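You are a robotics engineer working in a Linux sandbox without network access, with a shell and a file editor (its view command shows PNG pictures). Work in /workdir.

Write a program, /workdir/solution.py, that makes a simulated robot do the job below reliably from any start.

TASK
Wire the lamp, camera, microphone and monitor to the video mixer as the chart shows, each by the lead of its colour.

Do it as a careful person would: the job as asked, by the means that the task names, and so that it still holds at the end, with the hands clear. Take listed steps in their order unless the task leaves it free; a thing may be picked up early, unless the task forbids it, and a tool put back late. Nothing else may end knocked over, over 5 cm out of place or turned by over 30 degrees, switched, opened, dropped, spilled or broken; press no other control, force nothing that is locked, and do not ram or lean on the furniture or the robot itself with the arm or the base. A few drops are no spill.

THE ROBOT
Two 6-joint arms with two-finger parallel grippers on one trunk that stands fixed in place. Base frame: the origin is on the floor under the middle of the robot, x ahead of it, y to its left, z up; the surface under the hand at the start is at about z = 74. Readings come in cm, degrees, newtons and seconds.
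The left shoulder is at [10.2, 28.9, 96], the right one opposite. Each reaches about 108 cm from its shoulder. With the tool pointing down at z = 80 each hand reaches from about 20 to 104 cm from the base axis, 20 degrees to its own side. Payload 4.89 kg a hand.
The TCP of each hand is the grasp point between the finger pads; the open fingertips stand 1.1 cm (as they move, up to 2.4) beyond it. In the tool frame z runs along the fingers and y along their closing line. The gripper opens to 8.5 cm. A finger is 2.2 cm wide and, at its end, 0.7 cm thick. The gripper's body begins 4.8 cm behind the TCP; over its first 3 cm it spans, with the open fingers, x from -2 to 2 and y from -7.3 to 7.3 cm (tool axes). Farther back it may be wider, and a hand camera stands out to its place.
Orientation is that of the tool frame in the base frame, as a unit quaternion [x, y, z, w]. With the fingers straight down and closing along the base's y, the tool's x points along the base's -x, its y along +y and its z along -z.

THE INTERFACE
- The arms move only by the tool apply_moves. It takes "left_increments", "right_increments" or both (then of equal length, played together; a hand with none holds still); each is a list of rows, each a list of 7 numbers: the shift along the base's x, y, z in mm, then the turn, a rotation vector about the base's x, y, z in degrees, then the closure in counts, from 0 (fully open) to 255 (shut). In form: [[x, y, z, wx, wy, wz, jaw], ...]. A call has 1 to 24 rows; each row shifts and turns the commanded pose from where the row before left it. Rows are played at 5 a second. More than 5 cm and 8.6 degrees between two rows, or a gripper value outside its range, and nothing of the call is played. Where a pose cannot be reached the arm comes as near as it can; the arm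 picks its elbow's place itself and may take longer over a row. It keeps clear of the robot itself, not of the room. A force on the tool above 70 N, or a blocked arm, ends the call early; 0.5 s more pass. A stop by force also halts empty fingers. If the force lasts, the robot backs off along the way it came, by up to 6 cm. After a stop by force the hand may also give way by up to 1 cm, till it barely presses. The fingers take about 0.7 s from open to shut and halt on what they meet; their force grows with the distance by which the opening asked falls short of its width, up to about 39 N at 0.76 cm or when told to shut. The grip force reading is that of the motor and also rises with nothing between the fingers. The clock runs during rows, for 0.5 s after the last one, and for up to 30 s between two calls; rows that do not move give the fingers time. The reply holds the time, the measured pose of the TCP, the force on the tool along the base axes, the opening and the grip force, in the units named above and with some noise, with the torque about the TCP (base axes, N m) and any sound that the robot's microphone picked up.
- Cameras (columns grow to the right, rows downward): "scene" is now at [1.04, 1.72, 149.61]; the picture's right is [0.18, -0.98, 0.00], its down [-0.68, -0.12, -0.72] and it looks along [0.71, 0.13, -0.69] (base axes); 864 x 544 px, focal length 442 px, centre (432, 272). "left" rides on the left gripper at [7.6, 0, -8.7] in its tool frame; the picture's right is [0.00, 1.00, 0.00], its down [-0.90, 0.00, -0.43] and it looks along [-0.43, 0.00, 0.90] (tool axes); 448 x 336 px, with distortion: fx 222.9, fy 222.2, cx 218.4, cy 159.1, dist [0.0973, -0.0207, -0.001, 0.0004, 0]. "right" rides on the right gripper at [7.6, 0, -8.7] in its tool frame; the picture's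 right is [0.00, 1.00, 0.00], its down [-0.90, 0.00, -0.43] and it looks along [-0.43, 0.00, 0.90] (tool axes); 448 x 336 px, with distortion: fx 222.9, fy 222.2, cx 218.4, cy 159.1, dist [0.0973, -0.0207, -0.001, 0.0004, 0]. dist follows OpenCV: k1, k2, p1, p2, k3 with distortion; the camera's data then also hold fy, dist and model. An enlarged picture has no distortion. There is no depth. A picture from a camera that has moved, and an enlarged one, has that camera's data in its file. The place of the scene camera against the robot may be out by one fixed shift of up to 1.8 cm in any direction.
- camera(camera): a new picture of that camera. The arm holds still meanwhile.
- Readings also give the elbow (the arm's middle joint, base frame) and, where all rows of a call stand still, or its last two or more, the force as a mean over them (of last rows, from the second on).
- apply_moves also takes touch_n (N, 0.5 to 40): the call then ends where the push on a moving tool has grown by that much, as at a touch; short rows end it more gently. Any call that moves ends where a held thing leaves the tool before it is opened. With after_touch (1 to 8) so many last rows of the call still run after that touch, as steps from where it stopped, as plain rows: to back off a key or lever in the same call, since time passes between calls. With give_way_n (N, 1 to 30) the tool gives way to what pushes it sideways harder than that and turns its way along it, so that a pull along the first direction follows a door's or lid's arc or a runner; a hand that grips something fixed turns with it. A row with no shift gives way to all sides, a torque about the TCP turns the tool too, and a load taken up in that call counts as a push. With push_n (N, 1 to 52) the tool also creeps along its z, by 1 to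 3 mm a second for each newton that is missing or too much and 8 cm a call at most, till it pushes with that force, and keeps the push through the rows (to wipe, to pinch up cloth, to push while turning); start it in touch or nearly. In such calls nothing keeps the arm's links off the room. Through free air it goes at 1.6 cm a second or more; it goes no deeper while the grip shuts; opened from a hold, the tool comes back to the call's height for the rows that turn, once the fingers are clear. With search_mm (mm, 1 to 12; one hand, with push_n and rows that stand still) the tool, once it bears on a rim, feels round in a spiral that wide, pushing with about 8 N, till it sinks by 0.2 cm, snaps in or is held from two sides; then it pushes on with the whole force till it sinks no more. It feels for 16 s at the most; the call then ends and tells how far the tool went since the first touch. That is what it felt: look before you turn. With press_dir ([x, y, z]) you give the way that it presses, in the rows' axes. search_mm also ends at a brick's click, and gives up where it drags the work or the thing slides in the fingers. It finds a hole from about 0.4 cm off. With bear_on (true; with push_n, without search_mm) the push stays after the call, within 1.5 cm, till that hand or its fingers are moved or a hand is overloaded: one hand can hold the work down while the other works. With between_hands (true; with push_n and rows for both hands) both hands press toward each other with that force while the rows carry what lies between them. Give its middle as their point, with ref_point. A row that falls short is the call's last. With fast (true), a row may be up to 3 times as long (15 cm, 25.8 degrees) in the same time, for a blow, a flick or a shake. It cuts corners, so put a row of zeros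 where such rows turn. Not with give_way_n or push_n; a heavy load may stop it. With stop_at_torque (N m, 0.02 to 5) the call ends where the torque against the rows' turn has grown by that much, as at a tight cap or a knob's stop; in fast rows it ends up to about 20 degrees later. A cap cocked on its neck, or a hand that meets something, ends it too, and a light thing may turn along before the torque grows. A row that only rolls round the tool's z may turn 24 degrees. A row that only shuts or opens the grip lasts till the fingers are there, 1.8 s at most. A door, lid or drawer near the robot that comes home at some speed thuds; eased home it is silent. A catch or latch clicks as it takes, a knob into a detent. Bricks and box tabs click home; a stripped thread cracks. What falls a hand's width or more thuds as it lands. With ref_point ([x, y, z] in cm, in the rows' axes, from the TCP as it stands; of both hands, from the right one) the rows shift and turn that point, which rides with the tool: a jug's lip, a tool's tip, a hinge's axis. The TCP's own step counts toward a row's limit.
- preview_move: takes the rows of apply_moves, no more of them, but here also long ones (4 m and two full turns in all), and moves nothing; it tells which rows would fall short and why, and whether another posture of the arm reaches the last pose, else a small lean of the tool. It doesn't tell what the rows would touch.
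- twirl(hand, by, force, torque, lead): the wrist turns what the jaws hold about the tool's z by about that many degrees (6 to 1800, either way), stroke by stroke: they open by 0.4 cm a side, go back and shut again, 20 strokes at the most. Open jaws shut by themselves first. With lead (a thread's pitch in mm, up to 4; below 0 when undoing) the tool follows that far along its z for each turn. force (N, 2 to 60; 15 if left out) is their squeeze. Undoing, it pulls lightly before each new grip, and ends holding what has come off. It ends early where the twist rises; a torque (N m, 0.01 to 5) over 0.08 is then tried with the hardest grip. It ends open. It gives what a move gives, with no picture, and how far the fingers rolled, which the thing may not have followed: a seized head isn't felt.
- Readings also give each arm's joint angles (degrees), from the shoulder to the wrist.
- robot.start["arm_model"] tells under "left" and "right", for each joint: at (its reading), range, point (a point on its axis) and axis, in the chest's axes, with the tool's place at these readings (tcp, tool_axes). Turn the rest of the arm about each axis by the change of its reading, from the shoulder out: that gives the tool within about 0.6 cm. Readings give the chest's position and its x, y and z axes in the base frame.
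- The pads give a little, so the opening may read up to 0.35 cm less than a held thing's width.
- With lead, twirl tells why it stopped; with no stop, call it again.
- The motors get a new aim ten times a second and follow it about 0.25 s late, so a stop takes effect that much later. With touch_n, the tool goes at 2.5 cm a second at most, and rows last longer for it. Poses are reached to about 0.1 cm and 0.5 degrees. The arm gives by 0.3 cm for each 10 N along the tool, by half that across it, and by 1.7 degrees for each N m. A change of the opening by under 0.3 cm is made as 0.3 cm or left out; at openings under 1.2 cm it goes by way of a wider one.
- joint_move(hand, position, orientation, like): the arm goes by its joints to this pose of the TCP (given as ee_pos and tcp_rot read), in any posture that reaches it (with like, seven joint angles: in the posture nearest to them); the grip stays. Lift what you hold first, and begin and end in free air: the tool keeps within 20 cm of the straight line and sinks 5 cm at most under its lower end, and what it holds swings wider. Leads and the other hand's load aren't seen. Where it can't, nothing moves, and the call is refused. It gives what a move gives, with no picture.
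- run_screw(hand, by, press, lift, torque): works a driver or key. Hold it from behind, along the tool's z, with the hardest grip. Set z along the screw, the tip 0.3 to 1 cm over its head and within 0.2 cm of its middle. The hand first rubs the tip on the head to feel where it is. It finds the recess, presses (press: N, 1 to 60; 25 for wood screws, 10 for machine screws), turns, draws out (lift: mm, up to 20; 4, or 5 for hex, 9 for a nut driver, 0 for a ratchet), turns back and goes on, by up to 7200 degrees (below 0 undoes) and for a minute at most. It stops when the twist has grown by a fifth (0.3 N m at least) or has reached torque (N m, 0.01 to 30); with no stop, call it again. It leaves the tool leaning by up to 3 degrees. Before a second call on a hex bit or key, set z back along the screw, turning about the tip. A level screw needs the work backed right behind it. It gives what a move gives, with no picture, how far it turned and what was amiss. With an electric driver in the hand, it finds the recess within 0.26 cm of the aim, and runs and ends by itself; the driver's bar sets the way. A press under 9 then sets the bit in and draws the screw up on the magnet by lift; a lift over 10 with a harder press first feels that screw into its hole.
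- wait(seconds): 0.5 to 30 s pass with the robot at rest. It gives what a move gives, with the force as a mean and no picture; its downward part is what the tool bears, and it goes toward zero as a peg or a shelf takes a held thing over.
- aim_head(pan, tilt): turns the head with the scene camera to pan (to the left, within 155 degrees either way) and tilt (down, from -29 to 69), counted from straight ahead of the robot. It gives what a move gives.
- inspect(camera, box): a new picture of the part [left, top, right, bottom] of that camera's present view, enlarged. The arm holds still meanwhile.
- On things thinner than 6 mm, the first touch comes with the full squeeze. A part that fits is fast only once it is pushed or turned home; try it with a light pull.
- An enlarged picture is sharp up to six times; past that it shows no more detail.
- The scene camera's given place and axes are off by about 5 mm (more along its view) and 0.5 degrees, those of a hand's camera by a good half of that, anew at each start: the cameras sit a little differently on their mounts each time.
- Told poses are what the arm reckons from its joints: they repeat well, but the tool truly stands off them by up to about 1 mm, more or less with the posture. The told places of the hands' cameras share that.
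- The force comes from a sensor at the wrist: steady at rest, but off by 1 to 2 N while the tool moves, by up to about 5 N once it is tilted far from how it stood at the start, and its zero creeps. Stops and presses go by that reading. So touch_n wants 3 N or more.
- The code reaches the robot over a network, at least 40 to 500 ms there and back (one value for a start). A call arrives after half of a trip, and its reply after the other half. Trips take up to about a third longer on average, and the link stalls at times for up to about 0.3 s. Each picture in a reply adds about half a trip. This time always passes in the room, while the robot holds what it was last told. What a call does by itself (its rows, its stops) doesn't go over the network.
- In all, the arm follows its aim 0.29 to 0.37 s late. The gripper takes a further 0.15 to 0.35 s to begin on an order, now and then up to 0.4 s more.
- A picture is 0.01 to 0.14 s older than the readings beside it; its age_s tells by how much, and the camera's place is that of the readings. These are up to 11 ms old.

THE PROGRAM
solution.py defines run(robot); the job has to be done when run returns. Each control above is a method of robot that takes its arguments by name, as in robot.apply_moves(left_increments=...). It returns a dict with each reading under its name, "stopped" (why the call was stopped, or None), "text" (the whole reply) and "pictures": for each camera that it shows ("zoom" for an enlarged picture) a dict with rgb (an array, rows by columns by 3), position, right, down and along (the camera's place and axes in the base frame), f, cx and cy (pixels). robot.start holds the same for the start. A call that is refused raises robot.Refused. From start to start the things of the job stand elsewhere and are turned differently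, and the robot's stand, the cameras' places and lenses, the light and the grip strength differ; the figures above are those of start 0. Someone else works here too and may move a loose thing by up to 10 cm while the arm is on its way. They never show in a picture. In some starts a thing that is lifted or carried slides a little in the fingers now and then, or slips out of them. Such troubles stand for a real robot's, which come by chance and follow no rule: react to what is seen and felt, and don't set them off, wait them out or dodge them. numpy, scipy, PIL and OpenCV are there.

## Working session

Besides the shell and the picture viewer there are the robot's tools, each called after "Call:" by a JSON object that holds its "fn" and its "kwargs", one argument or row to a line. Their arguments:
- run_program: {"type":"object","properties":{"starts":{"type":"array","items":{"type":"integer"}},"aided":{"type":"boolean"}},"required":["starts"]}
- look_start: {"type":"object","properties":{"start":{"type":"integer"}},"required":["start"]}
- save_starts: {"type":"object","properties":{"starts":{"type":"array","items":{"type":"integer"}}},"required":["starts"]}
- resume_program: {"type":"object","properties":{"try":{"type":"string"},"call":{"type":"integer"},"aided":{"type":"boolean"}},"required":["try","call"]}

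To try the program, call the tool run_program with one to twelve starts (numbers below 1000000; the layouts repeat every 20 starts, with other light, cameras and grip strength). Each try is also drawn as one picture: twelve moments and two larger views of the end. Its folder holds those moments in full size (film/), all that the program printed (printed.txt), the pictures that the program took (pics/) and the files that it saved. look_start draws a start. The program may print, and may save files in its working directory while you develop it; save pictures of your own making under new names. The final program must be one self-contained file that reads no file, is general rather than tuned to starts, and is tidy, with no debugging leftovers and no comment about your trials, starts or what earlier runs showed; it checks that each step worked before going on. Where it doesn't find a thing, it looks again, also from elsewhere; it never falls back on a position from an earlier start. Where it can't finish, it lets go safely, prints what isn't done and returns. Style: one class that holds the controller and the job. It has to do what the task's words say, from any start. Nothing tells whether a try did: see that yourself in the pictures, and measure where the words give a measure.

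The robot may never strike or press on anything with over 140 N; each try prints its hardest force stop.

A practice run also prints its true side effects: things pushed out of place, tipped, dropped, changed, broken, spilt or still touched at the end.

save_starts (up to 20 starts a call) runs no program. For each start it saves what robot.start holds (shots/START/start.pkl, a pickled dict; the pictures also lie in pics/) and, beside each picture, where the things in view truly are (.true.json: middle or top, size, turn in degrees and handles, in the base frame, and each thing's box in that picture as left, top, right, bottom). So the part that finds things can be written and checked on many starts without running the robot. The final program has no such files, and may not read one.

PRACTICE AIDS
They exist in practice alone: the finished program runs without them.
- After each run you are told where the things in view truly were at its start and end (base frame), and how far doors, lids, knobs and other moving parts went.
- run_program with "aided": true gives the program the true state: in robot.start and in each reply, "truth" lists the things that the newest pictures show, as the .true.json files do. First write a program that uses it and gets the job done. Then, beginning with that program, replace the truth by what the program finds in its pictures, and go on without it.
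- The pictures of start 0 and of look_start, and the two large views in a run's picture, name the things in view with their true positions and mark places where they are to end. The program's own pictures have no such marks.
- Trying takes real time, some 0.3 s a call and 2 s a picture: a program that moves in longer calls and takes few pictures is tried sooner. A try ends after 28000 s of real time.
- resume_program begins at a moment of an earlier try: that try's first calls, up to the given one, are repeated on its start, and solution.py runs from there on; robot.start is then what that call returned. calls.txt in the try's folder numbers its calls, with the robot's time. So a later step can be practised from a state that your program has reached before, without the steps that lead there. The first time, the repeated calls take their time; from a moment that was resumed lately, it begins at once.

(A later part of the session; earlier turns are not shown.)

```bash
cd /workdir && cat src/f_job.py
```

```text
# ---------------------------------------------------------------- the job

class Wiring:
    """Looks at the table, does the next thing that is needed, and looks again, till all is plugged in."""

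    GRID_CORNER, GRID_CELL, GRID_SIZE = np.array([110.0, 75.0]), 0.125, (1120, 640)
    LEAD_SPAN, PATIENCE, MOST_STEPS = 31.0, 8, 50

    def __init__(self, robot):
        self.robot = robot
        self.reading = robot.start
        self.table = 74.0
        self.aim, self.commanded, self.opening, self.cameras, self.mounts = {}, {}, {}, {}, {}
        for hand in SIDES:
            position, axes = self.commanded[hand] = self.measured(hand)
            picture = robot.start["pictures"][hand]
            self.cameras[hand] = make_view(picture, (picture["position"] - position) @ axes, told_axes(picture) @ axes)
            self.mounts[hand] = np.eye(3), np.zeros(3)
            self.aim[hand] = np.array([*position, 0, 0, 0])
            self.opening[hand] = FULL_OPENING
        picture = robot.start["pictures"]["scene"]
        self.cameras["scene"] = make_view(picture, picture["position"], told_axes(picture))
        self.scene_error = np.zeros(6)
        self.things = {thing.word: thing for thing in (CHART, MIXER, *DEVICES)}
        self.marks = {word: thing.marks for word, thing in self.things.items()}
        self.poses, self.colours, self.ports = {}, {}, {}
        self.leads, self.room = {}, None
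        self.held = dict.fromkeys(SIDES)
        self.home, self.unpinned, self.awkward = set(), set(), set()
        self.setbacks, self.shifts, self.freeings = Counter(), Counter(), Counter()
        self.sounds = []
        self.dice = np.random.default_rng(0)

    # ------------------------------------------------------------ moving

    def measured(self, hand):
        return (np.array(self.reading[hand + "_ee_pos"], float),
                Rotation.from_quat(self.reading[hand + "_tcp_rot"]).as_matrix())

    def force(self, hand):
        return np.array(self.reading[hand + "_force"], float)

    def move(self, hand, *poses, pace=4.0, rest=0, pressing=False, **options):
        """Takes the hand through the poses; False if a touch ended the move. A pressing hand may fall short."""
        path = list(stepped([self.aim[hand], *poses], pace, 7.5))
        path += [path[-1] if path else self.aim[hand]] * rest
        for first in range(0, len(path), 24):
            part, rows = [self.aim[hand], *path[first:first + 24]], []
            position, axes = self.commanded[hand]
            for pose in part[1:]:
                turn = Rotation.from_matrix(tool_axes(pose) @ axes.T).as_rotvec(degrees=True)
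                turn *= min(1, 8.5 / (length(turn) + 1e-9))
                shift = (pose[:3] - position) * min(1, 4.9 / (length(pose[:3] - position) + 1e-9))
                rows.append([*(shift * 10).tolist(), *turn.tolist(), jaw_counts(self.opening[hand])])
                position, axes = position + shift, Rotation.from_rotvec(turn, degrees=True).as_matrix() @ axes
            self.reading = self.robot.apply_moves(**{hand + "_increments": rows}, **options)
            self.sounds += [line for line in self.reading["text"].splitlines() if line.startswith("heard")]
            stopped = self.reading["stopped"]
            reached, reached_axes = self.commanded[hand] = self.measured(hand)
            if stopped or (length(reached - position) > 1.5 and not pressing):
                self.aim[hand] = min(stepped(part, 0.05, 0.5), key=lambda p: length(p[:3] - reached)
                                     + 5 * np.linalg.norm(tool_axes(p) - reached_axes))
                if stopped and "as was asked" in stopped:
                    return False
                raise RuntimeError(stopped or f"the {hand} hand fell short")
            self.aim[hand] = part[-1]
            if pressing:
                self.commanded[hand] = position, axes
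        return True

    def set_jaw(self, hand, opening):
        self.opening[hand] = opening
        self.move(hand, rest=2)
        return self.reading[hand + "_grip_width"]

    def obstacles(self):
        """The poses and boxes of the things and of the plugs that stand in them."""
        boxes = {word: list(self.things[word].boxes) for word in self.poses}
        for word, in_mixer in self.home:
            half, out, port = self.things[word].plug.width / 2, BODY_LENGTH + SLEEVE_LENGTH, self.ports[word]
            if in_mixer:
                boxes["MIXER"].append(((-0.6, -port - half, 0), (0.6, -port + half, out)))
            else:
                boxes[word].append(((-out, -half, -0.6), (0, half, 0.6)))
        return [(self.poses[word], np.array(boxes[word])) for word in boxes]

    def clearance(self, hand, poses, opening, enough=-np.inf):
        """The least gap between the arm, with what it holds, and anything else on the way through the poses."""
        least, last_roll, obstacles = np.inf, None, self.obstacles()
        other = arm_balls(OTHER[hand], self.aim[OTHER[hand]], round(self.opening[OTHER[hand]]))
        for pose in (poses[0], *stepped(poses, 2.0, 12)):
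            arm = arm_balls(hand, pose, round(opening))
            if arm is None or abs(arm[1]) > 173 or (last_roll is not None and abs(arm[1] - last_roll) > 90):
                return -np.inf
            balls, last_roll = arm
            if hold := self.held[hand]:
                load = pose[:3] + (hold.place + np.outer((0, 2), hold.axes[:, 0])) @ tool_axes(pose).T
                balls = np.vstack([balls, np.column_stack([load, (1.2, 0.9)])])
            least = min(least, np.min(balls[4:, 2] - balls[4:, 3]) - self.table,
                        *(box_gap(balls, *obstacle) for obstacle in obstacles),
                        ball_gap(balls, other[0]) - 2 if other else np.inf)
            if least < enough:
                break
        return least

    def route(self, hand, start, goal, opening, heights):
        """Poses that lead clear of everything from start to goal, or None."""
        need = min(2.0, *(self.clearance(hand, [pose], opening) - 0.15 for pose in (start, goal)))
        if need == -np.inf:
            return None
        ways = []
        for height, first, second in product(heights, (0, 5, 11), (0, 5, 11)):
            a, b = (shifted(pose, (-back, 0, max(0, self.table + height - pose[2])))
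                    for pose, back in ((start, first), (goal, second)))
            top, halfway = max(a[2], b[2]), (a[3:] + b[3:]) / 2
            for detour, corner in enumerate((a, [*a[:3], *b[3:]], [*b[:3], *a[3:]],
                                             [a[0], b[1], top, *halfway], [b[0], a[1], top, *halfway])):
                way = np.array([start, a, corner, b, goal])
                way = way[np.append(True, length(np.diff(way, axis=0)) > 1e-6)]
                ways.append((length(np.diff(way[:, :3], axis=0)).sum() + detour, len(ways), list(way)))
        for need, (_, _, way) in product(sorted({need, min(need, 0.4)}, reverse=True), sorted(ways)):
            if self.clearance(hand, way, opening, need) >= need:
                return way[1:]
        return None

    def travel(self, hand, goal, opening=None, heights=(14, 20, 26)):
        """Takes an empty hand to goal, over the leads and around the things."""
        opening = self.opening[hand] if opening is None else opening
        way = self.route(hand, self.aim[hand], goal, max(opening, self.opening[hand]), heights)
        if way is None:
            raise RuntimeError(f"no clear way for the {hand} hand")
        self.opening[hand] = opening
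        self.move(hand, *way, rest=1)

    def park(self, *hands):
        """Takes hands out of the scene camera's view; one that is hemmed in goes after the other."""
        hands = hands or sorted(SIDES, key=lambda hand: self.aim[hand][0])
        for excused, hand in product((RuntimeError, ()), hands):
            if length(self.aim[hand] - PARKED[hand]) > 0.1:
                with suppress(excused):
                    self.travel(hand, PARKED[hand], heights=(20, 26, 34))

    # ------------------------------------------------------------ looking

    def look(self, camera, point, span):
        """An enlarged view of about span across at point; a hand's view also holds itself in the tool frame."""
        lens = self.cameras[camera]
        if camera in SIDES:
            point = (point - self.aim[camera][:3]) @ tool_axes(self.aim[camera])
        size = np.array(lens.white.shape[::-1])
        half = size / 2 * np.clip(span * lens.f / ((point - lens.position) @ lens.axes[2]) / size[0], 1 / 6, 0.95)
        middle = np.clip(project(lens, point), half, size - half)
        box = [int(round(v)) for v in (*(middle - half), *(middle + half))]
        picture = self.robot.inspect(camera=camera, box=box)["pictures"]["zoom"]
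        if camera == "scene":
            turn = Rotation.from_rotvec(self.scene_error[3:], degrees=True).as_matrix()
            return make_view(picture, picture["position"] + self.scene_error[:3], told_axes(picture) @ turn)
        turn, shift = self.mounts[camera]
        axes = told_axes(picture).T @ lens.axes
        place = (lens.position - shift) @ turn
        view = make_view(picture, picture["position"] + axes @ (place - lens.position), lens.axes @ turn @ axes.T)
        view.tool = picture["position"] - axes @ lens.position, axes
        return view

    def search(self, word, views, xs, ys):
        """Looks for a thing around the given places in scene views."""
        thing = self.things[word]
        guesses = [np.array(guess) for guess in product(xs, ys, [self.table + thing.height], range(-35, 36, 5))]

        def before_chart(place):
            chart = self.poses["CHART"]
            ahead, aside, _ = (place - chart[:3]) @ about_z(chart[3])
            return ahead < -10 or abs(aside) > 24

        pose, likeness = find_face(views, thing, thing.marks, guesses, thing.cell, 9,
                                   lambda place: thing is CHART or before_chart(place))
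        self.note('search', word, pose, likeness)  #DEV
        if likeness > (0.8 if thing is MIXER else 0.64):
            self.poses[word] = pose
            return True
        return False

    def find_things(self):
        """Finds the chart, the mixer and the devices with the scene camera, turning the head if need be."""
        for pan in (None, 0, 25, -25):
            if pan is not None:
                self.robot.aim_head(pan=pan, tilt=42)
                picture = self.robot.camera(camera="scene")["pictures"]["scene"]
                self.cameras["scene"] = make_view(picture, picture["position"], told_axes(picture))
            aside = pan or 0
            if not self.colours:
                view = self.look("scene", np.array([100, 3 + aside, self.table + 18]), 75)
                if self.search("CHART", [view], range(88, 121, 8), range(aside - 21, aside + 28, 16)):
                    self.read_chart(view)
            if self.colours:
                views = [self.look("scene", np.array([80, y + aside, self.table + 4]), 58) for y in (35, 6, -22)]
                for word in self.things.keys() - self.poses.keys():
                    self.search(word, views, range(66, 99, 4), range(aside - 34, aside + 48, 16))
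                if len(self.poses) == len(self.things):
                    return
        raise RuntimeError("not found: " + ", ".join(sorted(self.things.keys() - self.poses.keys()) or ["CHART"]))

    def read_words(self, view, word, mark, words, places, cell):
        """Which of the places on a face bears each word, or None if one is illegible."""
        face = Record(slope=self.things[word].slope, ink=1)
        likeness = np.array([[match_marks(view, face, (mark(w, place),), self.poses[word], cell, 4 * cell)[0]
                              for place in places] for w in words])
        rows, columns = linear_sum_assignment(-likeness)
        self.note('words', word, columns, likeness[rows, columns])  #DEV
        return [places[k] for k in columns] if likeness[rows, columns].min() > 0.5 else None

    def read_chart(self, view):
        """Takes each device's colour from the line that leaves its box on the chart."""
        pose = self.poses["CHART"]
        places = self.read_words(view, "CHART", lambda word, place: label(word, place, 0.0, 2.3, 7.3),
                                 [device.title for device in DEVICES], CHART_PLACES, 0.13)
        right, up = face_axes(CHART, pose)
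        colours = []
        for place in places or ():
            patch = rectify(view, view.rgb, pose[:3] + right * (place - 1) - up * 2.8, right, -up, (20, 15), 0.1)
            colours.append(max(COLOURS, key=lambda colour: colour_map(patch, colour).sum()))
        if len(set(colours)) == len(DEVICES):
            self.colours = {device.word: colour for device, colour in zip(DEVICES, colours)}

    def hands_for(self, place):
        return sorted(SIDES, key=lambda hand: -SIDES[hand] * (place[1] - 2))

    def calibrate_hand(self, hand):
        """Learns how a hand's camera sits on its mount from the open pads, seen against the table."""
        views = []
        for back, aside in ((22, 16), (20, 11), (24, 6), (22, 1), (26, 13)):
            place = self.poses["MIXER"][:3] + (-back, SIDES[hand] * aside, 10)
            self.travel(hand, np.array([*place, 0, -12, 0]), FULL_OPENING)
            view = self.look(hand, place, 14)
            views.append(reframed(view, *view.tool))
            if len(views) < 3:
                continue
            turn, shift, score = fit_mount(views, self.reading[hand + "_grip_width"])
            self.note('mount', hand, shift, score, Rotation.from_matrix(turn).magnitude() * 57.3)  #DEV
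            if score > 0.27 and length(shift) < 2:
                self.mounts[hand] = turn, shift
                return
        raise RuntimeError(f"the {hand} camera does not show the fingers clearly")

    def close_views(self, hand, word):
        """Views of a thing's printed face from an empty hand, each from another place."""
        pose = self.poses[word]
        if word == "MIXER":
            stands = (-7, 0, 13, 0, 15), (-12, 0, 12, 0, 32), (-3, 0, 15, 0, 0), (-8, 5, 14, -25, 20)
        else:
            stands = ((-6, 0, 7, 0, 20), (-6, 2, 8, -15, 20), (-6, -2, 8, 15, 20), (-7, 4, 9, -25, 20),
                      (-7, -4, 9, 25, 20), (-10, 0, 10, 0, 25), (-14, 0, 15, 0, 25))
        for *offset, turn, lean in stands:
            stand = np.array([*(pose[:3] + about_z(pose[3]) @ offset), pose[3] + turn, lean, 0])
            if self.clearance(hand, [stand], FULL_OPENING) > 2.5:
                self.travel(hand, stand, FULL_OPENING)
                yield self.look(hand, pose[:3], 26 if word == "MIXER" else 15)

    def sight(self, hand, word):
        """Measures a thing's pose from near by."""
        thing, marks = self.things[word], self.marks[word]
        for view in self.close_views(hand, word):
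            guesses = [self.poses[word] + (0, 0, 0, turn) for turn in (0, -3, 3)]
            pose, likeness = find_face([view], thing, marks, guesses, 0.13, 3.5)
            if pose is not None:
                pose, likeness = fit_face([view], thing, marks, pose, 0.06)
                self.note('sight', word, pose, pose - self.poses[word], likeness)  #DEV
            if likeness > (0.45 if thing is MIXER else 0.6):
                self.poses[word] = pose
                return
        raise RuntimeError(f"the {word} is not where it was seen")

    def read_mixer(self, hand):
        """Reads the names of the mixer's ports; the spacing of its print gives the table's height."""
        words = [device.word for device in DEVICES]
        for view in self.close_views(hand, "MIXER"):
            pose, likeness = find_face([view], MIXER, MIXER.marks, [self.poses["MIXER"]], MIXER.cell, 5)
            if likeness < 0.6:
                continue
            self.poses["MIXER"] = fit_face([view], MIXER, MIXER.marks, pose, 0.12, (1, 1, 1, 1))[0]
            places = self.read_words(view, "MIXER", port_label, words, PORT_PLACES, 0.07)
            if places:
                self.ports = dict(zip(words, places))
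                marks = tuple(mark for device, place in zip(DEVICES, places)
                              for mark in (port_label(device.word, place), socket_mark(device.plug, place)))
                pose, likeness = fit_face([view], MIXER, marks, self.poses["MIXER"], 0.06, (1, 1, 1, 1))
                self.note('mixer', pose, likeness)  #DEV
                if likeness > 0.6:
                    self.marks["MIXER"], self.poses["MIXER"], self.table = marks, pose, pose[2] - MIXER.height
                    return
        raise RuntimeError("the mixer's ports are not legible")

    def get_bearings(self):
        """Finds everything, calibrates the hands' cameras, and brings the scene camera in line with them."""
        self.park()
        self.find_things()
        eye = self.cameras["scene"].position
        rays = {word: unit(pose[:3] - eye) for word, pose in self.poses.items() if word != "CHART"}
        for hand in SIDES:
            self.calibrate_hand(hand)
            if not self.ports:
                self.read_mixer(hand)
            for device in sorted(DEVICES, key=lambda d: abs(self.poses[d.word][1])):
                if self.hands_for(self.poses[device.word])[0] == hand:
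                    self.poses[device.word][2] = self.table + device.height
                    self.sight(hand, device.word)
            self.park(hand)

        def misfit(error):
            turn = Rotation.from_rotvec(error[3:], degrees=True).as_matrix()
            misses = [unit(self.poses[word][:3] - eye - error[:3]) - ray @ turn for word, ray in rays.items()]
            return np.concatenate([np.ravel(misses) / 0.001, error[:3] / 1.2, error[3:] / 0.5])

        self.scene_error = least_squares(misfit, np.zeros(6)).x
        self.note('scene', self.scene_error, misfit(self.scene_error))  #DEV

    # ------------------------------------------------------------ surveying the leads

    def cells(self, points):
        return (self.GRID_CORNER - np.asarray(points)[..., :2])[..., ::-1] / self.GRID_CELL

    def cell_value(self, grid, place):
        return ndimage.map_coordinates(grid, self.cells(place)[::-1, None], order=0)[0]

    def places(self, rows, columns):
        return self.GRID_CORNER - np.stack([rows, columns], axis=-1) * self.GRID_CELL

    def from_above(self, view, image):
        corner = np.append(self.GRID_CORNER, self.table + 0.3)
        return rectify(view, image, corner, -heading(90), -heading(0), self.GRID_SIZE, self.GRID_CELL,
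                       cv2.BORDER_CONSTANT)

    def socket(self, word, in_mixer):
        """The place of a lead's socket, and the direction into it."""
        pose = self.poses["MIXER" if in_mixer else word]
        if in_mixer:
            return pose[:3] - heading(pose[3] + 90) * self.ports[word], -UP
        return pose[:3].copy(), heading(pose[3])

    def survey(self):
        """Updates where the things, the loose plugs and the cables are, and which plugs are still in."""
        self.park()
        row = np.array([self.poses[device.word] for device in DEVICES])
        views = [self.look("scene", np.array([row[:, 0].mean() - 7, y, self.table]), 68)
                 for y in (row[:, 1].max() - 10, row[:, 1].min() + 10)]
        for thing in (MIXER, *DEVICES):
            self.track(thing, views)
        wood = 0
        for view in views:
            r, g, b = np.moveaxis(view.rgb, -1, 0)
            warmth = (r - b) / (r + 30)
            wood = np.maximum(wood, self.from_above(view, np.float32((warmth > 0.2) & (warmth < 0.55) & (g > 0.6 * r)
                                                                     & (r > 0.5 * np.percentile(r, 80)))))
        tints = {word: [colour_map(view.rgb, colour) for view in views] for word, colour in self.colours.items()}
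        self.leads = {word: Record(map=self.lead_map(views, tints[word])) for word in self.colours}
        cables = np.max([lead.map for lead in self.leads.values()], axis=0)
        wood = cv2.morphologyEx(np.uint8(np.maximum(wood, cables) > 0.5), cv2.MORPH_CLOSE, np.ones((15, 15)))
        parts, _ = ndimage.label(cv2.morphologyEx(wood, cv2.MORPH_OPEN, np.ones((15, 15))))
        self.room = ndimage.distance_transform_edt(parts == 1 + np.argmax(np.bincount(parts.ravel(), minlength=2)[1:]))
        self.room *= self.GRID_CELL
        for word, lead in self.leads.items():
            lead.others = np.max([other.map for other in self.leads.values() if other is not lead], axis=0)
            seated = self.seated_plugs(word, views, tints[word])
            lead.plugs = self.loose_plugs(word, views, seated)
            lead.uncovered = self.uncovered_lengths(lead)
            lead.pinned_by = [] if word in self.unpinned or len(seated) == 2 else self.pinning_things(word, seated)
            self.note('lead', word, lead.plugs, lead.uncovered, lead.pinned_by)  #DEV
        self.dump(views)  #DEV

    def track(self, thing, views):
        """Follows a thing that has been pushed or moved."""
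        pose, marks = self.poses[thing.word], self.marks[thing.word]
        likeness, place, view = max(((*match_marks(v, thing, marks, pose, 0.13, 1.0), v) for v in views),
                                    key=lambda found: found[0])
        if likeness < 0.55:
            self.search(thing.word, views, pose[0] + np.arange(-8, 9, 4), pose[1] + np.array([-7, 7]))
        elif length(place - pose[:3]) > 0.3:
            self.poses[thing.word] = np.append(slide_to_height(view, place, pose[2]), pose[3])
        if likeness < 0.6 or length(place - pose[:3]) > 0.3: self.note('track', thing.word, likeness, self.poses[thing.word] - pose)  #DEV

    def lead_map(self, views, tints):
        """A colour as seen from above, without patches too broad to be a lead."""
        seen = np.max([self.from_above(view, tint) for view, tint in zip(views, tints)], axis=0)
        broad = cv2.erode(np.uint8(cv2.blur(seen, (5, 5)) > 0.25), disc(31))
        return seen * (cv2.dilate(broad, np.ones((43, 43))) == 0)

    def seated_plugs(self, word, views, tints):
        """Checks that a lead's plugs still stand in their sockets; where those show in the view from above."""
        seated = []
        for in_mixer in (False, True):
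            if (word, in_mixer) in self.home:
                place, inward = self.socket(word, in_mixer)
                body = place - np.outer(np.linspace(0.3, 2.7, 7), inward)
                shown = 0
                for view, tint in zip(views, tints):
                    pixels = project(view, body)
                    if np.all(pixels > 0) and np.all(pixels < view.white.shape[::-1]):
                        shown = max(shown, sample(tint, pixels).mean())
                if shown < 0.7: self.note('seated?', word, in_mixer, shown)  #DEV
                if shown > 0.25:
                    seated.append(slide_to_height(views[0], body[3], self.table + 0.3))
                else:
                    self.home.discard((word, in_mixer))
        return seated

    def loose_plugs(self, word, views, seated):
        """The poses of a lead's plugs that lie on the table."""
        lead, kind, found = self.leads[word], self.things[word].plug, []
        bulk = cv2.GaussianBlur(lead.map, (0, 0), 0.6 / self.GRID_CELL)
        rows, columns = np.nonzero((bulk > 0.42) & (bulk == cv2.dilate(bulk, np.ones((21, 21)))))
        for k in np.argsort(-bulk[rows, columns])[:6 * (len(seated) < 2)]:
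            place = np.append(self.places(rows[k], columns[k]), self.table + 0.3)
            if any(length(place - spot) < 2.5 for spot in seated) or self.depth_behind_fronts(place) > 6:
                continue
            view = min(views, key=lambda v: length(project(v, place) - np.divide(v.white.shape[::-1], 2)))
            place = slide_to_height(view, place, self.table + BODY_THICKNESS / 2)
            view = cropped(view, place, 70)
            star = np.array([[place + heading(a) * r for r in (1.2, 1.6, 2.0, -1.2, -1.6, -2.0)] for a in range(0, 180, 10)])
            axis = 10 * np.argmax(sample(colour_map(view.rgb, self.colours[word]), project(view, star)).sum(axis=1))
            turns = range(0, 360, 45 if kind is FLAT else 180)
            fits = [fit_plug([view], self.colours[word], kind, [*place, axis + turn, 0], (0.2, 0.2, 0, 10, 0), (3, 1.5))
                    for turn in turns]
            pose, score = max(fits, key=lambda fit: fit[1] + 0.15 * self.tail_evidence(view, word, fit[0]))
            if score < 0.42: self.note('weak plug', word, pose, score)  #DEV
            if score > 0.27 and all(length(pose[:3] - other[:3]) > 1.1 for _, other in found):
                found.append((score, pose))
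        return [pose for _, pose in sorted(found, key=lambda f: -f[0])[:2 - len(seated)]]

    def tail_evidence(self, view, word, plug):
        """How much more of the lead's colour there is at the cable's end of a plug than at its tip."""
        ends = plug[:3] + np.outer((-2.2, -2.6, -3.0, 2.2, 2.6, 3.0), heading(plug[3]))
        tint = sample(colour_map(view.rgb, self.colours[word]), project(view, ends))
        return tint[:3].mean() - tint[3:].mean()

    def depth_behind_fronts(self, place):
        """How far a place lies behind the front of the thing that is nearest to it sideways."""
        thing = min((MIXER, *DEVICES), key=lambda t: abs(self.poses[t.word][1] - place[1]) - t.boxes[0, 1, 1])
        return place[0] - self.poses[thing.word][0] - thing.boxes[0, 0, 0]

    def piece_at(self, parts, place):
        """The number of the labelled piece that fills most of a place's surroundings, or 0."""
        column, row = self.cells(place).astype(int)
        near = parts[max(0, row - 8):row + 9, max(0, column - 8):column + 9]
        return np.argmax(np.bincount(near[near > 0], minlength=1))

    def uncovered_lengths(self, lead):
        """For each loose plug, about how much of its cable shows before something lies across it."""
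        parts, _ = ndimage.label(lead.map > 0.35, np.ones((3, 3)))
        areas = np.bincount(parts[parts > 0], minlength=1) * self.GRID_CELL ** 2
        return [areas[self.piece_at(parts, plug)] / 0.78 - 7 for plug in lead.plugs]

    def pinning_things(self, word, seated):
        """The things that stand on a lead: they lie between where its cable vanishes and where it returns."""
        lead = self.leads[word]
        own = np.uint8(lead.map > 0.35)
        crossings = cv2.dilate(own, disc(29)) & cv2.dilate(np.uint8(lead.others > 0.35), disc(7))
        parts, _ = ndimage.label(cv2.dilate(own, disc(5)) | crossings)
        ends = [self.piece_at(parts, end) for end in (*lead.plugs, *seated)]
        pieces = set(ends) - {0}
        if len(pieces) < 2:
            if np.count_nonzero(ends) == 2:
                self.unpinned.add(word)
            return []
        cables = [self.places(*np.nonzero(own & (parts == piece))) for piece in pieces]
        lead.vanishing = np.array([cable[np.argmax(cable[:, 0])] for cable in cables])
        pinning = []
        for thing in (MIXER, *DEVICES):
            pose, (low, high) = self.poses[thing.word], thing.boxes[0]
            depth, aside = ((lead.vanishing - pose[:2]) @ about_z(pose[3])[:2, :2] - (low[0], 0)).T
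            if depth.max() > -0.8 and aside.min() < high[1] - 1.2 and aside.max() > low[1] + 1.2:
                pinning.append(thing.word)
        return pinning if min(map(self.depth_behind_fronts, lead.vanishing)) > -3 else []
```

```bash
cd /workdir && cat src/a_geometry.py src/c_solids.py src/d_kit.py src/e_arm.py
```

```text
"""Wires the lamp, camera, microphone and monitor to the video mixer.

Lengths are in cm, angles in degrees, forces in newtons, places in the base frame.
"""
from collections import Counter, namedtuple
from contextlib import suppress
from functools import lru_cache, partial
from itertools import product
from types import SimpleNamespace as Record

import cv2
import numpy as np
from scipy import ndimage
from scipy.optimize import least_squares, linear_sum_assignment, minimize
from scipy.spatial.transform import Rotation

UP = np.array([0.0, 0.0, 1.0])


# ---------------------------------------------------------------- geometry

def about_z(angle):
    c, s = np.cos(np.radians(angle)), np.sin(np.radians(angle))
    return np.array([[c, -s, 0], [s, c, 0], [0, 0, 1]])


def about_y(angle):
    c, s = np.cos(np.radians(angle)), np.sin(np.radians(angle))
    return np.array([[c, 0, s], [0, 1, 0], [-s, 0, c]])


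def heading(angle):
    return about_z(angle)[:, 0]


def bearing(vector):
    return np.degrees(np.arctan2(vector[1], vector[0]))


def wrap(angle):
    return (angle + 180) % 360 - 180


def length(vector):
    return np.linalg.norm(vector, axis=-1)


def unit(vector):
    return vector / length(vector)


def climb(score, start, steps):
    """The parameters near start that maximise score, and that score."""
    start, steps = np.asarray(start, float), np.asarray(steps, float)
    steps = np.diag(steps)[steps != 0] if steps.ndim == 1 else steps
    count = len(steps)
    options = dict(initial_simplex=np.vstack([np.zeros(count), np.eye(count)]),
                   xatol=0.02, fatol=1.0, maxfev=120 * count)
    best = minimize(lambda k: -score(start + k @ steps), np.zeros(count), method="Nelder-Mead", options=options)
    return start + best.x @ steps, -best.fun


# ---------------------------------------------------------------- outlines of plugs and fingers

COLOURS = ("red", "blue", "yellow", "green")
BODY_LENGTH, BODY_THICKNESS, SLEEVE_LENGTH = 3.0, 1.2, 1.0


def ramp(values, low, high):
    return np.clip((values - low) / (high - low), 0, 1)


def colour_map(rgb, colour):
    """From 0 to 1, how much each pixel has a lead's colour."""
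    r, g, b = np.moveaxis(rgb, -1, 0)
    if colour == "yellow":
        main = np.minimum(r, g)
        return np.maximum(ramp((main - b - np.abs(r - g)) / (main + 30), 0.15, 0.34),
                          ramp((main - b - np.maximum(g - r, 0)) / (main + 15), 0.44, 0.6))
    main, *rest = {"red": (r, g, b), "green": (g, r, b), "blue": (b, r, g)}[colour]
    low = {"red": 0.28, "green": 0.05, "blue": 0.12}[colour]
    return ramp((main - np.maximum(*rest)) / (main + 30), low, low + 0.24)


def rounded_box(size, radius):
    around = np.array([heading(a) * np.cos(e) + UP * np.sin(e)
                       for a in (0, 30, 60, 90) for e in np.radians((0, 30, 60))] + [UP])
    corner = np.asarray(size) / 2 - radius + radius * around
    return np.vstack([corner * signs for signs in product((-1, 1), repeat=3)])


def plug_solids(width, tip_size):
    """A plug's body, sleeve and metal tip about the body's middle, with the tip toward x."""
    sleeve = [(-BODY_LENGTH / 2 - back, *heading(a)[:2] * radius)
              for back, radius in ((0, 0.4), (SLEEVE_LENGTH, 0.26)) for a in range(0, 360, 30)]
    return (rounded_box((BODY_LENGTH, width, BODY_THICKNESS), 0.2 if width > 2 else 0.3), np.array(sleeve),
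            rounded_box(tip_size, 0.05) + ((BODY_LENGTH + tip_size[0]) / 2, 0, 0))


def pad_solids(opening):
    """The two pads of the open gripper in the tool frame."""
    shape = [(side * (0.6 + 0.5 * np.cos(a)), 0.65 + 0.5 * np.sin(a))
             for side in (-1, 1) for a in np.radians(range(0, 91, 15))] + [(-1.1, -2.6), (1.1, -2.6)]
    return [np.array([(x, side * (opening / 2 + y), z) for x, z in shape for y in (0, 0.68)]) for side in (-1, 1)]


def outline(view, solid):
    """Points along a convex solid's outline in the picture, their outward normals, and its length."""
    pixels = project(view, solid)
    hull = pixels[cv2.convexHull(pixels.astype(np.float32), returnPoints=False)[:, 0]]
    edges = np.roll(hull, -1, axis=0) - hull
    sizes = length(edges) + 1e-9
    ends = np.cumsum(sizes)
    along = (np.arange(160) + 0.5) * ends[-1] / 160
    k = np.searchsorted(ends, along)
    ways = edges[k] / sizes[k, None]
    return hull[k] + ways * (along - ends[k] + sizes[k])[:, None], ways[:, ::-1] * (1, -1), ends[-1]


def edge_contrast(view, image, gap, solids, cover=None):
    """How much higher the image is just inside the solids' outlines than outside; cover should be low inside."""
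    lines = [outline(view, solid) for solid in solids]
    whole, total = sum(size for _, _, size in lines), 0.0
    if cover is not None:
        rim, out, size = outline(view, cover)
        total += size * np.mean(sample(image, rim + gap * out) - sample(image, rim - gap * out))
    for points, normals, size in lines:
        steps = sample(image, points - gap * normals) - sample(image, points + gap * normals)
        if cover is not None:
            beyond = np.max(points @ out[::4].T - np.sum(rim * out, axis=1)[::4], axis=1)
            steps = steps * np.clip(beyond / 3, 0, 1)
        total += size * np.mean(steps)
    return total / whole


def fit_outline(views, maps, solids, start, steps, blurs):
    """Moves solids(parameters, view), from coarse to fine, onto the edges in each view's map."""
    for blur in blurs:
        images = [cv2.GaussianBlur(m, (0, 0), 0.7 * blur) for m in maps]
        start, score = climb(lambda p: np.mean([edge_contrast(v, i, blur, *solids(p, v)) for v, i in zip(views, images)]),
                             start, np.asarray(steps) * blur / blurs[0])
    return start, score


def plug_axes(pose):
    """A plug's pose is its body's middle, the bearing of its tip and how far the tip dips."""
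    return about_z(pose[3]) @ about_y(pose[4])


def fit_plug(views, colour, kind, pose, steps, blurs):
    def solids(p, view):
        axes = plug_axes(p)
        body, sleeve, tip = (solid @ axes.T + p[:3] for solid in kind.solids)
        return (body, sleeve), tip if (view.position - p[:3]) @ axes[:, 0] > BODY_LENGTH / 2 else None

    return fit_outline(views, [colour_map(v.rgb, colour) for v in views], solids, pose, steps, blurs)


def fit_mount(views, opening):
    """The turn and shift that bring the pads to where like views over different ground, in the tool frame, show them."""
    warmths = [view.rgb[..., 0] - 0.7 * view.rgb[..., 2] for view in views]
    finger = 1 - ramp(np.max([warmth / np.percentile(warmth, 70) for warmth in warmths], axis=0), 0.31, 0.93)
    view = views[0]
    pads = pad_solids(opening)

    def turn(p):
        return Rotation.from_rotvec(unit(view.position) * p[3], degrees=True).as_matrix()

    best, score = fit_outline([view], [finger], lambda p, _: ([pad @ turn(p).T + p[:3] for pad in pads],),
                              np.zeros(4), (0.25, 0.25, 0.25, 1.0), (10, 4, 1.5))
    return turn(best), best[:3], score


# ---------------------------------------------------------------- the kit

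def describe_plug(width, tip_size, socket):
    return Record(width=width, tip=tip_size[0], solids=plug_solids(width, tip_size), socket=socket)


FLAT = describe_plug(2.1, (0.9, 1.4, 0.45), ("slot", (1.61, 0.65)))
BARREL = describe_plug(1.2, (1.0, 0.55, 0.55), ("ring", 0.74))
JACK = describe_plug(1.2, (1.4, 0.35, 0.35), ("ring", 0.54))


def socket_mark(plug, right=0.0):
    return plug.socket[0], right, 0.0, plug.socket[1]


def port_label(word, right):
    return label(word, right, -2.32, 1.1, 3.52)


def describe_device(word, title, plug, depth, width, lever, *tops):
    return Record(word=word, title=title, plug=plug, slope=90, ink=1, height=3.0, cell=0.13,
                  tipping=np.array([lever, (0.5, 0, 0), (1.5, 0, 0.6)]),
                  marks=(label(word, -0.02, 2.12, 1.52, 8.0), socket_mark(plug)),
                  boxes=np.array([((0, -width / 2, -3), (depth, width / 2, 3.2)), *tops]))


# A thing's frame has x pointing into it and its origin in the socket (the mixer's middle one), at height
# over the table. Boxes are (low, high) corners, the base first. Tipping gives the place, the press and the
# stroke with which a fingertip rocks the thing onto its rear feet.
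DEVICES = (
    describe_device("LAMP", "LAMP", BARREL, 11, 8, (4.5, 0, 16.0), ((4.3, -5, 3.2), (7.0, 5, 17.5))),
    describe_device("CAMERA", "CAMERA", FLAT, 12, 10, (2.5, -1.1, 10.0),
                    ((2.5, -4, 3.2), (7, 1.8, 11.2)), ((4.6, 2, 3.2), (7, 5.6, 12)),
                    ((6, -5.6, 3.2), (11.4, 5.6, 13))),
    describe_device("MIC", "MICROPHONE", JACK, 11, 8, (3.45, 0, 14.5), ((3.45, -2.1, 3.2), (7.55, 2.1, 17))),
    describe_device("MONITOR", "MONITOR", FLAT, 11, 10, (4.65, 0, 13.8), ((4.65, -7.5, 3.2), (6.4, 7.5, 15))),
)
PORT_PLACES = (-8.0, -4.0, 0.0, 4.0, 8.0)
MIXER = Record(word="MIXER", slope=0, ink=1, height=4.8, cell=0.25,
               tipping=np.array([(8.85, 0, 0), (0.2, 0, -2.4), (0.85, 0, -0.1)]),
               marks=tuple(("block", right, 4.97, (2.43, 2.25)) for right in PORT_PLACES),
               boxes=np.array([((-3.7, -10.5, -4.8), (9.3, 10.5, 0))]))
CHART_PLACES = (-14.25, -4.75, 4.75, 14.25)
CHART = Record(word="CHART", slope=78, ink=-1, height=23.5, cell=0.25,
               marks=tuple(("block", right, 0.0, (8.3, 4.55)) for right in CHART_PLACES),
               boxes=np.array([((-5, -21, -23.5), (8, 21, -11)), ((-2.4, -21, -11), (8, 21, 8))]))


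# ---------------------------------------------------------------- the arms
# A hand's pose is (x, y, z, yaw, lean, spin): the fingers point down, swung toward yaw by lean.
# Without spin the hand's camera is on the side away from yaw. Yaw and spin count on past a full turn.

SIDES = {"left": 1, "right": -1}
OTHER = {"left": "right", "right": "left"}
PARKED = {"left": np.array([38.0, 58, 103, 0, 0, 0]), "right": np.array([38.0, -56, 103, 0, 0, 0])}
FULL_OPENING, PAD_REACH, PAD_HALF_WIDTH = 8.5, 2.4, 1.1
STIFFNESS = 33.0

# A grip on a lying plug: the hand's camera is toward the tip or the cable, its body leans toward the cable,
# the fingers end floor above the table and are turned off the plug's line by skew. Roll is for plugging in.
Grip = namedtuple("Grip", "hand toward_tip lean floor skew roll", defaults=(0.15, 0, 0))


def tool_axes(pose):
    return about_z(pose[3]) @ about_y(-pose[4]) @ about_z(pose[5]) @ np.diag([-1.0, 1, -1])


def shifted(pose, shift):
    return np.concatenate([pose[:3] + shift, pose[3:]])


def rolled(pose, angle):
    """A forward leaning pose, turned about the level line along its yaw."""
    axes = Rotation.from_rotvec(heading(pose[3]) * angle, degrees=True).as_matrix() @ tool_axes(pose)
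    lean = np.degrees(np.arccos(-axes[2, 2]))
    return np.array([*pose[:3], bearing(axes[:, 2]), lean, -bearing(axes[2] * (-1, 1, 1))])


def tilted(pose, point, angle):
    """The pose with its lean changed by angle, about a point."""
    turned = pose + (0, 0, 0, 0, angle, 0)
    turned[:3] = point + tool_axes(turned) @ tool_axes(pose).T @ (pose[:3] - point)
    return turned


def jaw_counts(opening):
    return int(np.clip(round(253 - opening * 253 / FULL_OPENING), 0, 255)) if opening else 255


def stepped(poses, shift, turn):
    """The way from the first pose through the others, in steps of at most shift and turn."""
    for a, b in zip(poses, poses[1:]):
        yaw, lean, spin = (b - a)[3:]
        swing = abs(yaw + spin) + abs(spin) * np.radians(max(abs(a[4]), abs(b[4])))
        count = max(1, int(np.ceil(max(length((b - a)[:3]) / shift, np.hypot(swing, lean) / turn))))
        yield from (a + (b - a) * (k + 1) / count for k in range(count))


@lru_cache(maxsize=None)
def hand_balls(opening):
    """Balls (x, y, z, radius) in the tool frame that cover the hand; the first four are the fingertips."""
    half = opening / 2
    tips = [(x, side * (half + 0.3), 1.85 - half ** 2 / 14, 0.58) for x in (-0.55, 0.55) for side in (-1, 1)]
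    sided = [(0, half + 0.6, -0.2, 1.1), (0, half + 1.0, -2.2, 1.7), (0, 3 + half / 2, -4.8, 2.1),
             *((x, 5.4 + half / 5, -6.3 - half / 2, 1.1) for x in (-0.6, 0.6)), (0, 3, -8, 2.3), (8.1, 1.1, -9.8, 2.4)]
    middle = [(0, 0, -6.5, 2.2), (-4.2, 0, -10, 2.2), *((0, 0, -z, 4.3) for z in (12, 16, 20)),
              (0, 0, -24, 5), (0, 0, -27, 4.5)]
    return np.array(tips + middle + sided + [(x, -y, z, r) for x, y, z, r in sided], float)


def arm_balls(hand, pose, opening):
    """Balls that cover the hand and forearm at a pose, and the wrist's roll; None where it is out of reach."""
    side, axes = SIDES[hand], tool_axes(pose)
    shoulder, wrist = np.array([6.0, 42.0 * side, 96.0]), pose[:3] - 24.21 * axes[:, 2]
    spread = length((wrist - shoulder)[:2])
    if spread < 22:
        return None
    ahead = heading(bearing(wrist - shoulder) + side * np.degrees(np.arcsin(13.39 / spread)))
    across = np.cross(UP, ahead)
    if abs(axes[:, 2] @ across) > 0.9:
        return None
    link = unit(np.cross(axes[:, 2], across))
    knuckle = wrist - 10 * link + 12.7 * side * across
    out, rise = (knuckle - shoulder) @ ahead, (knuckle - shoulder)[2]
    span = np.hypot(out, rise)
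    if not 22 < span < 80.8:
        return None
    raised = np.arctan2(rise, out) + np.arccos((span ** 2 + 42.5 ** 2 - 39.2 ** 2) / (2 * span * 42.5))
    elbow = shoulder + 42.5 * (np.cos(raised) * ahead + np.sin(raised) * UP)
    links = np.vstack([np.linspace(wrist - 10 * link, knuckle, 3), np.linspace(knuckle, elbow, 7)[1:]])
    balls = hand_balls(opening).copy()
    balls[:, :3] = balls[:, :3] @ axes.T + pose[:3]
    roll = np.degrees(np.arctan2(-axes[:, 0] @ np.cross(link, axes[:, 2]), -axes[:, 0] @ link))
    return np.vstack([balls, np.column_stack([links, np.full(len(links), 5.2)])]), roll


def unwound(hand, pose):
    """The same pose with its yaw counted so that the wrist stays within its range."""
    straight = bearing(pose[:2] - (6, 42 * SIDES[hand])) + 12 * SIDES[hand]
    arm = arm_balls(hand, pose, 0)
    turns = round((pose[3] + pose[5] - straight - (arm[1] if arm else 0)) / 360)
    return pose - (0, 0, 0, 360 * turns, 0, 0)


def box_gap(balls, pose, boxes):
    local = ((balls[:, :3] - pose[:3]) @ about_z(pose[3]))[:, None]
    outside = np.maximum(np.maximum(boxes[:, 0] - local, local - boxes[:, 1]), 0)
    return np.min(length(outside) - balls[:, 3:])


def ball_gap(some, others):
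    return np.min(length(some[:, None, :3] - others[:, :3]) - some[:, 3:] - others[:, 3])


def grip_play(grip):
    """By how much the fingers must open wider than the plug."""
    return 0.8 + 4.5 * np.sin(np.radians(grip.skew)) ** 2


def grip_pose(grip, plug, table):
    """The hand's pose with its fingertips on the middle of a plug."""
    yaw, lean = plug[3] + grip.skew, grip.lean - plug[4]
    c, s = np.cos(np.radians(lean)), np.sin(np.radians(lean))
    place = plug[:3] - PAD_REACH * s * heading(yaw)
    height = max(table, plug[2] - 0.8) + grip.floor + PAD_REACH * c + PAD_HALF_WIDTH * abs(s)
    if grip.toward_tip:
        yaw, lean = yaw + 180, -lean
    pose = unwound(grip.hand, np.array([*place[:2], height, yaw, lean, 0]))
    arm = arm_balls(grip.hand, pose, 0)
    if arm:
        pose[3] -= 1.1 * (arm[1] - np.clip(arm[1], -171, 171))
    return pose


def fingertip(pose, direction):
    """From the TCP, the part of the shut fingers that lies farthest in a direction."""
    points = np.vstack([pad[pad[:, 2] > 0] for pad in pad_solids(0)]) + (0, 0, PAD_REACH - 1.15)
    points = points @ tool_axes(pose).T
    reach = points @ unit(direction)
    return points[reach > reach.max() - 0.05].mean(axis=0)
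```

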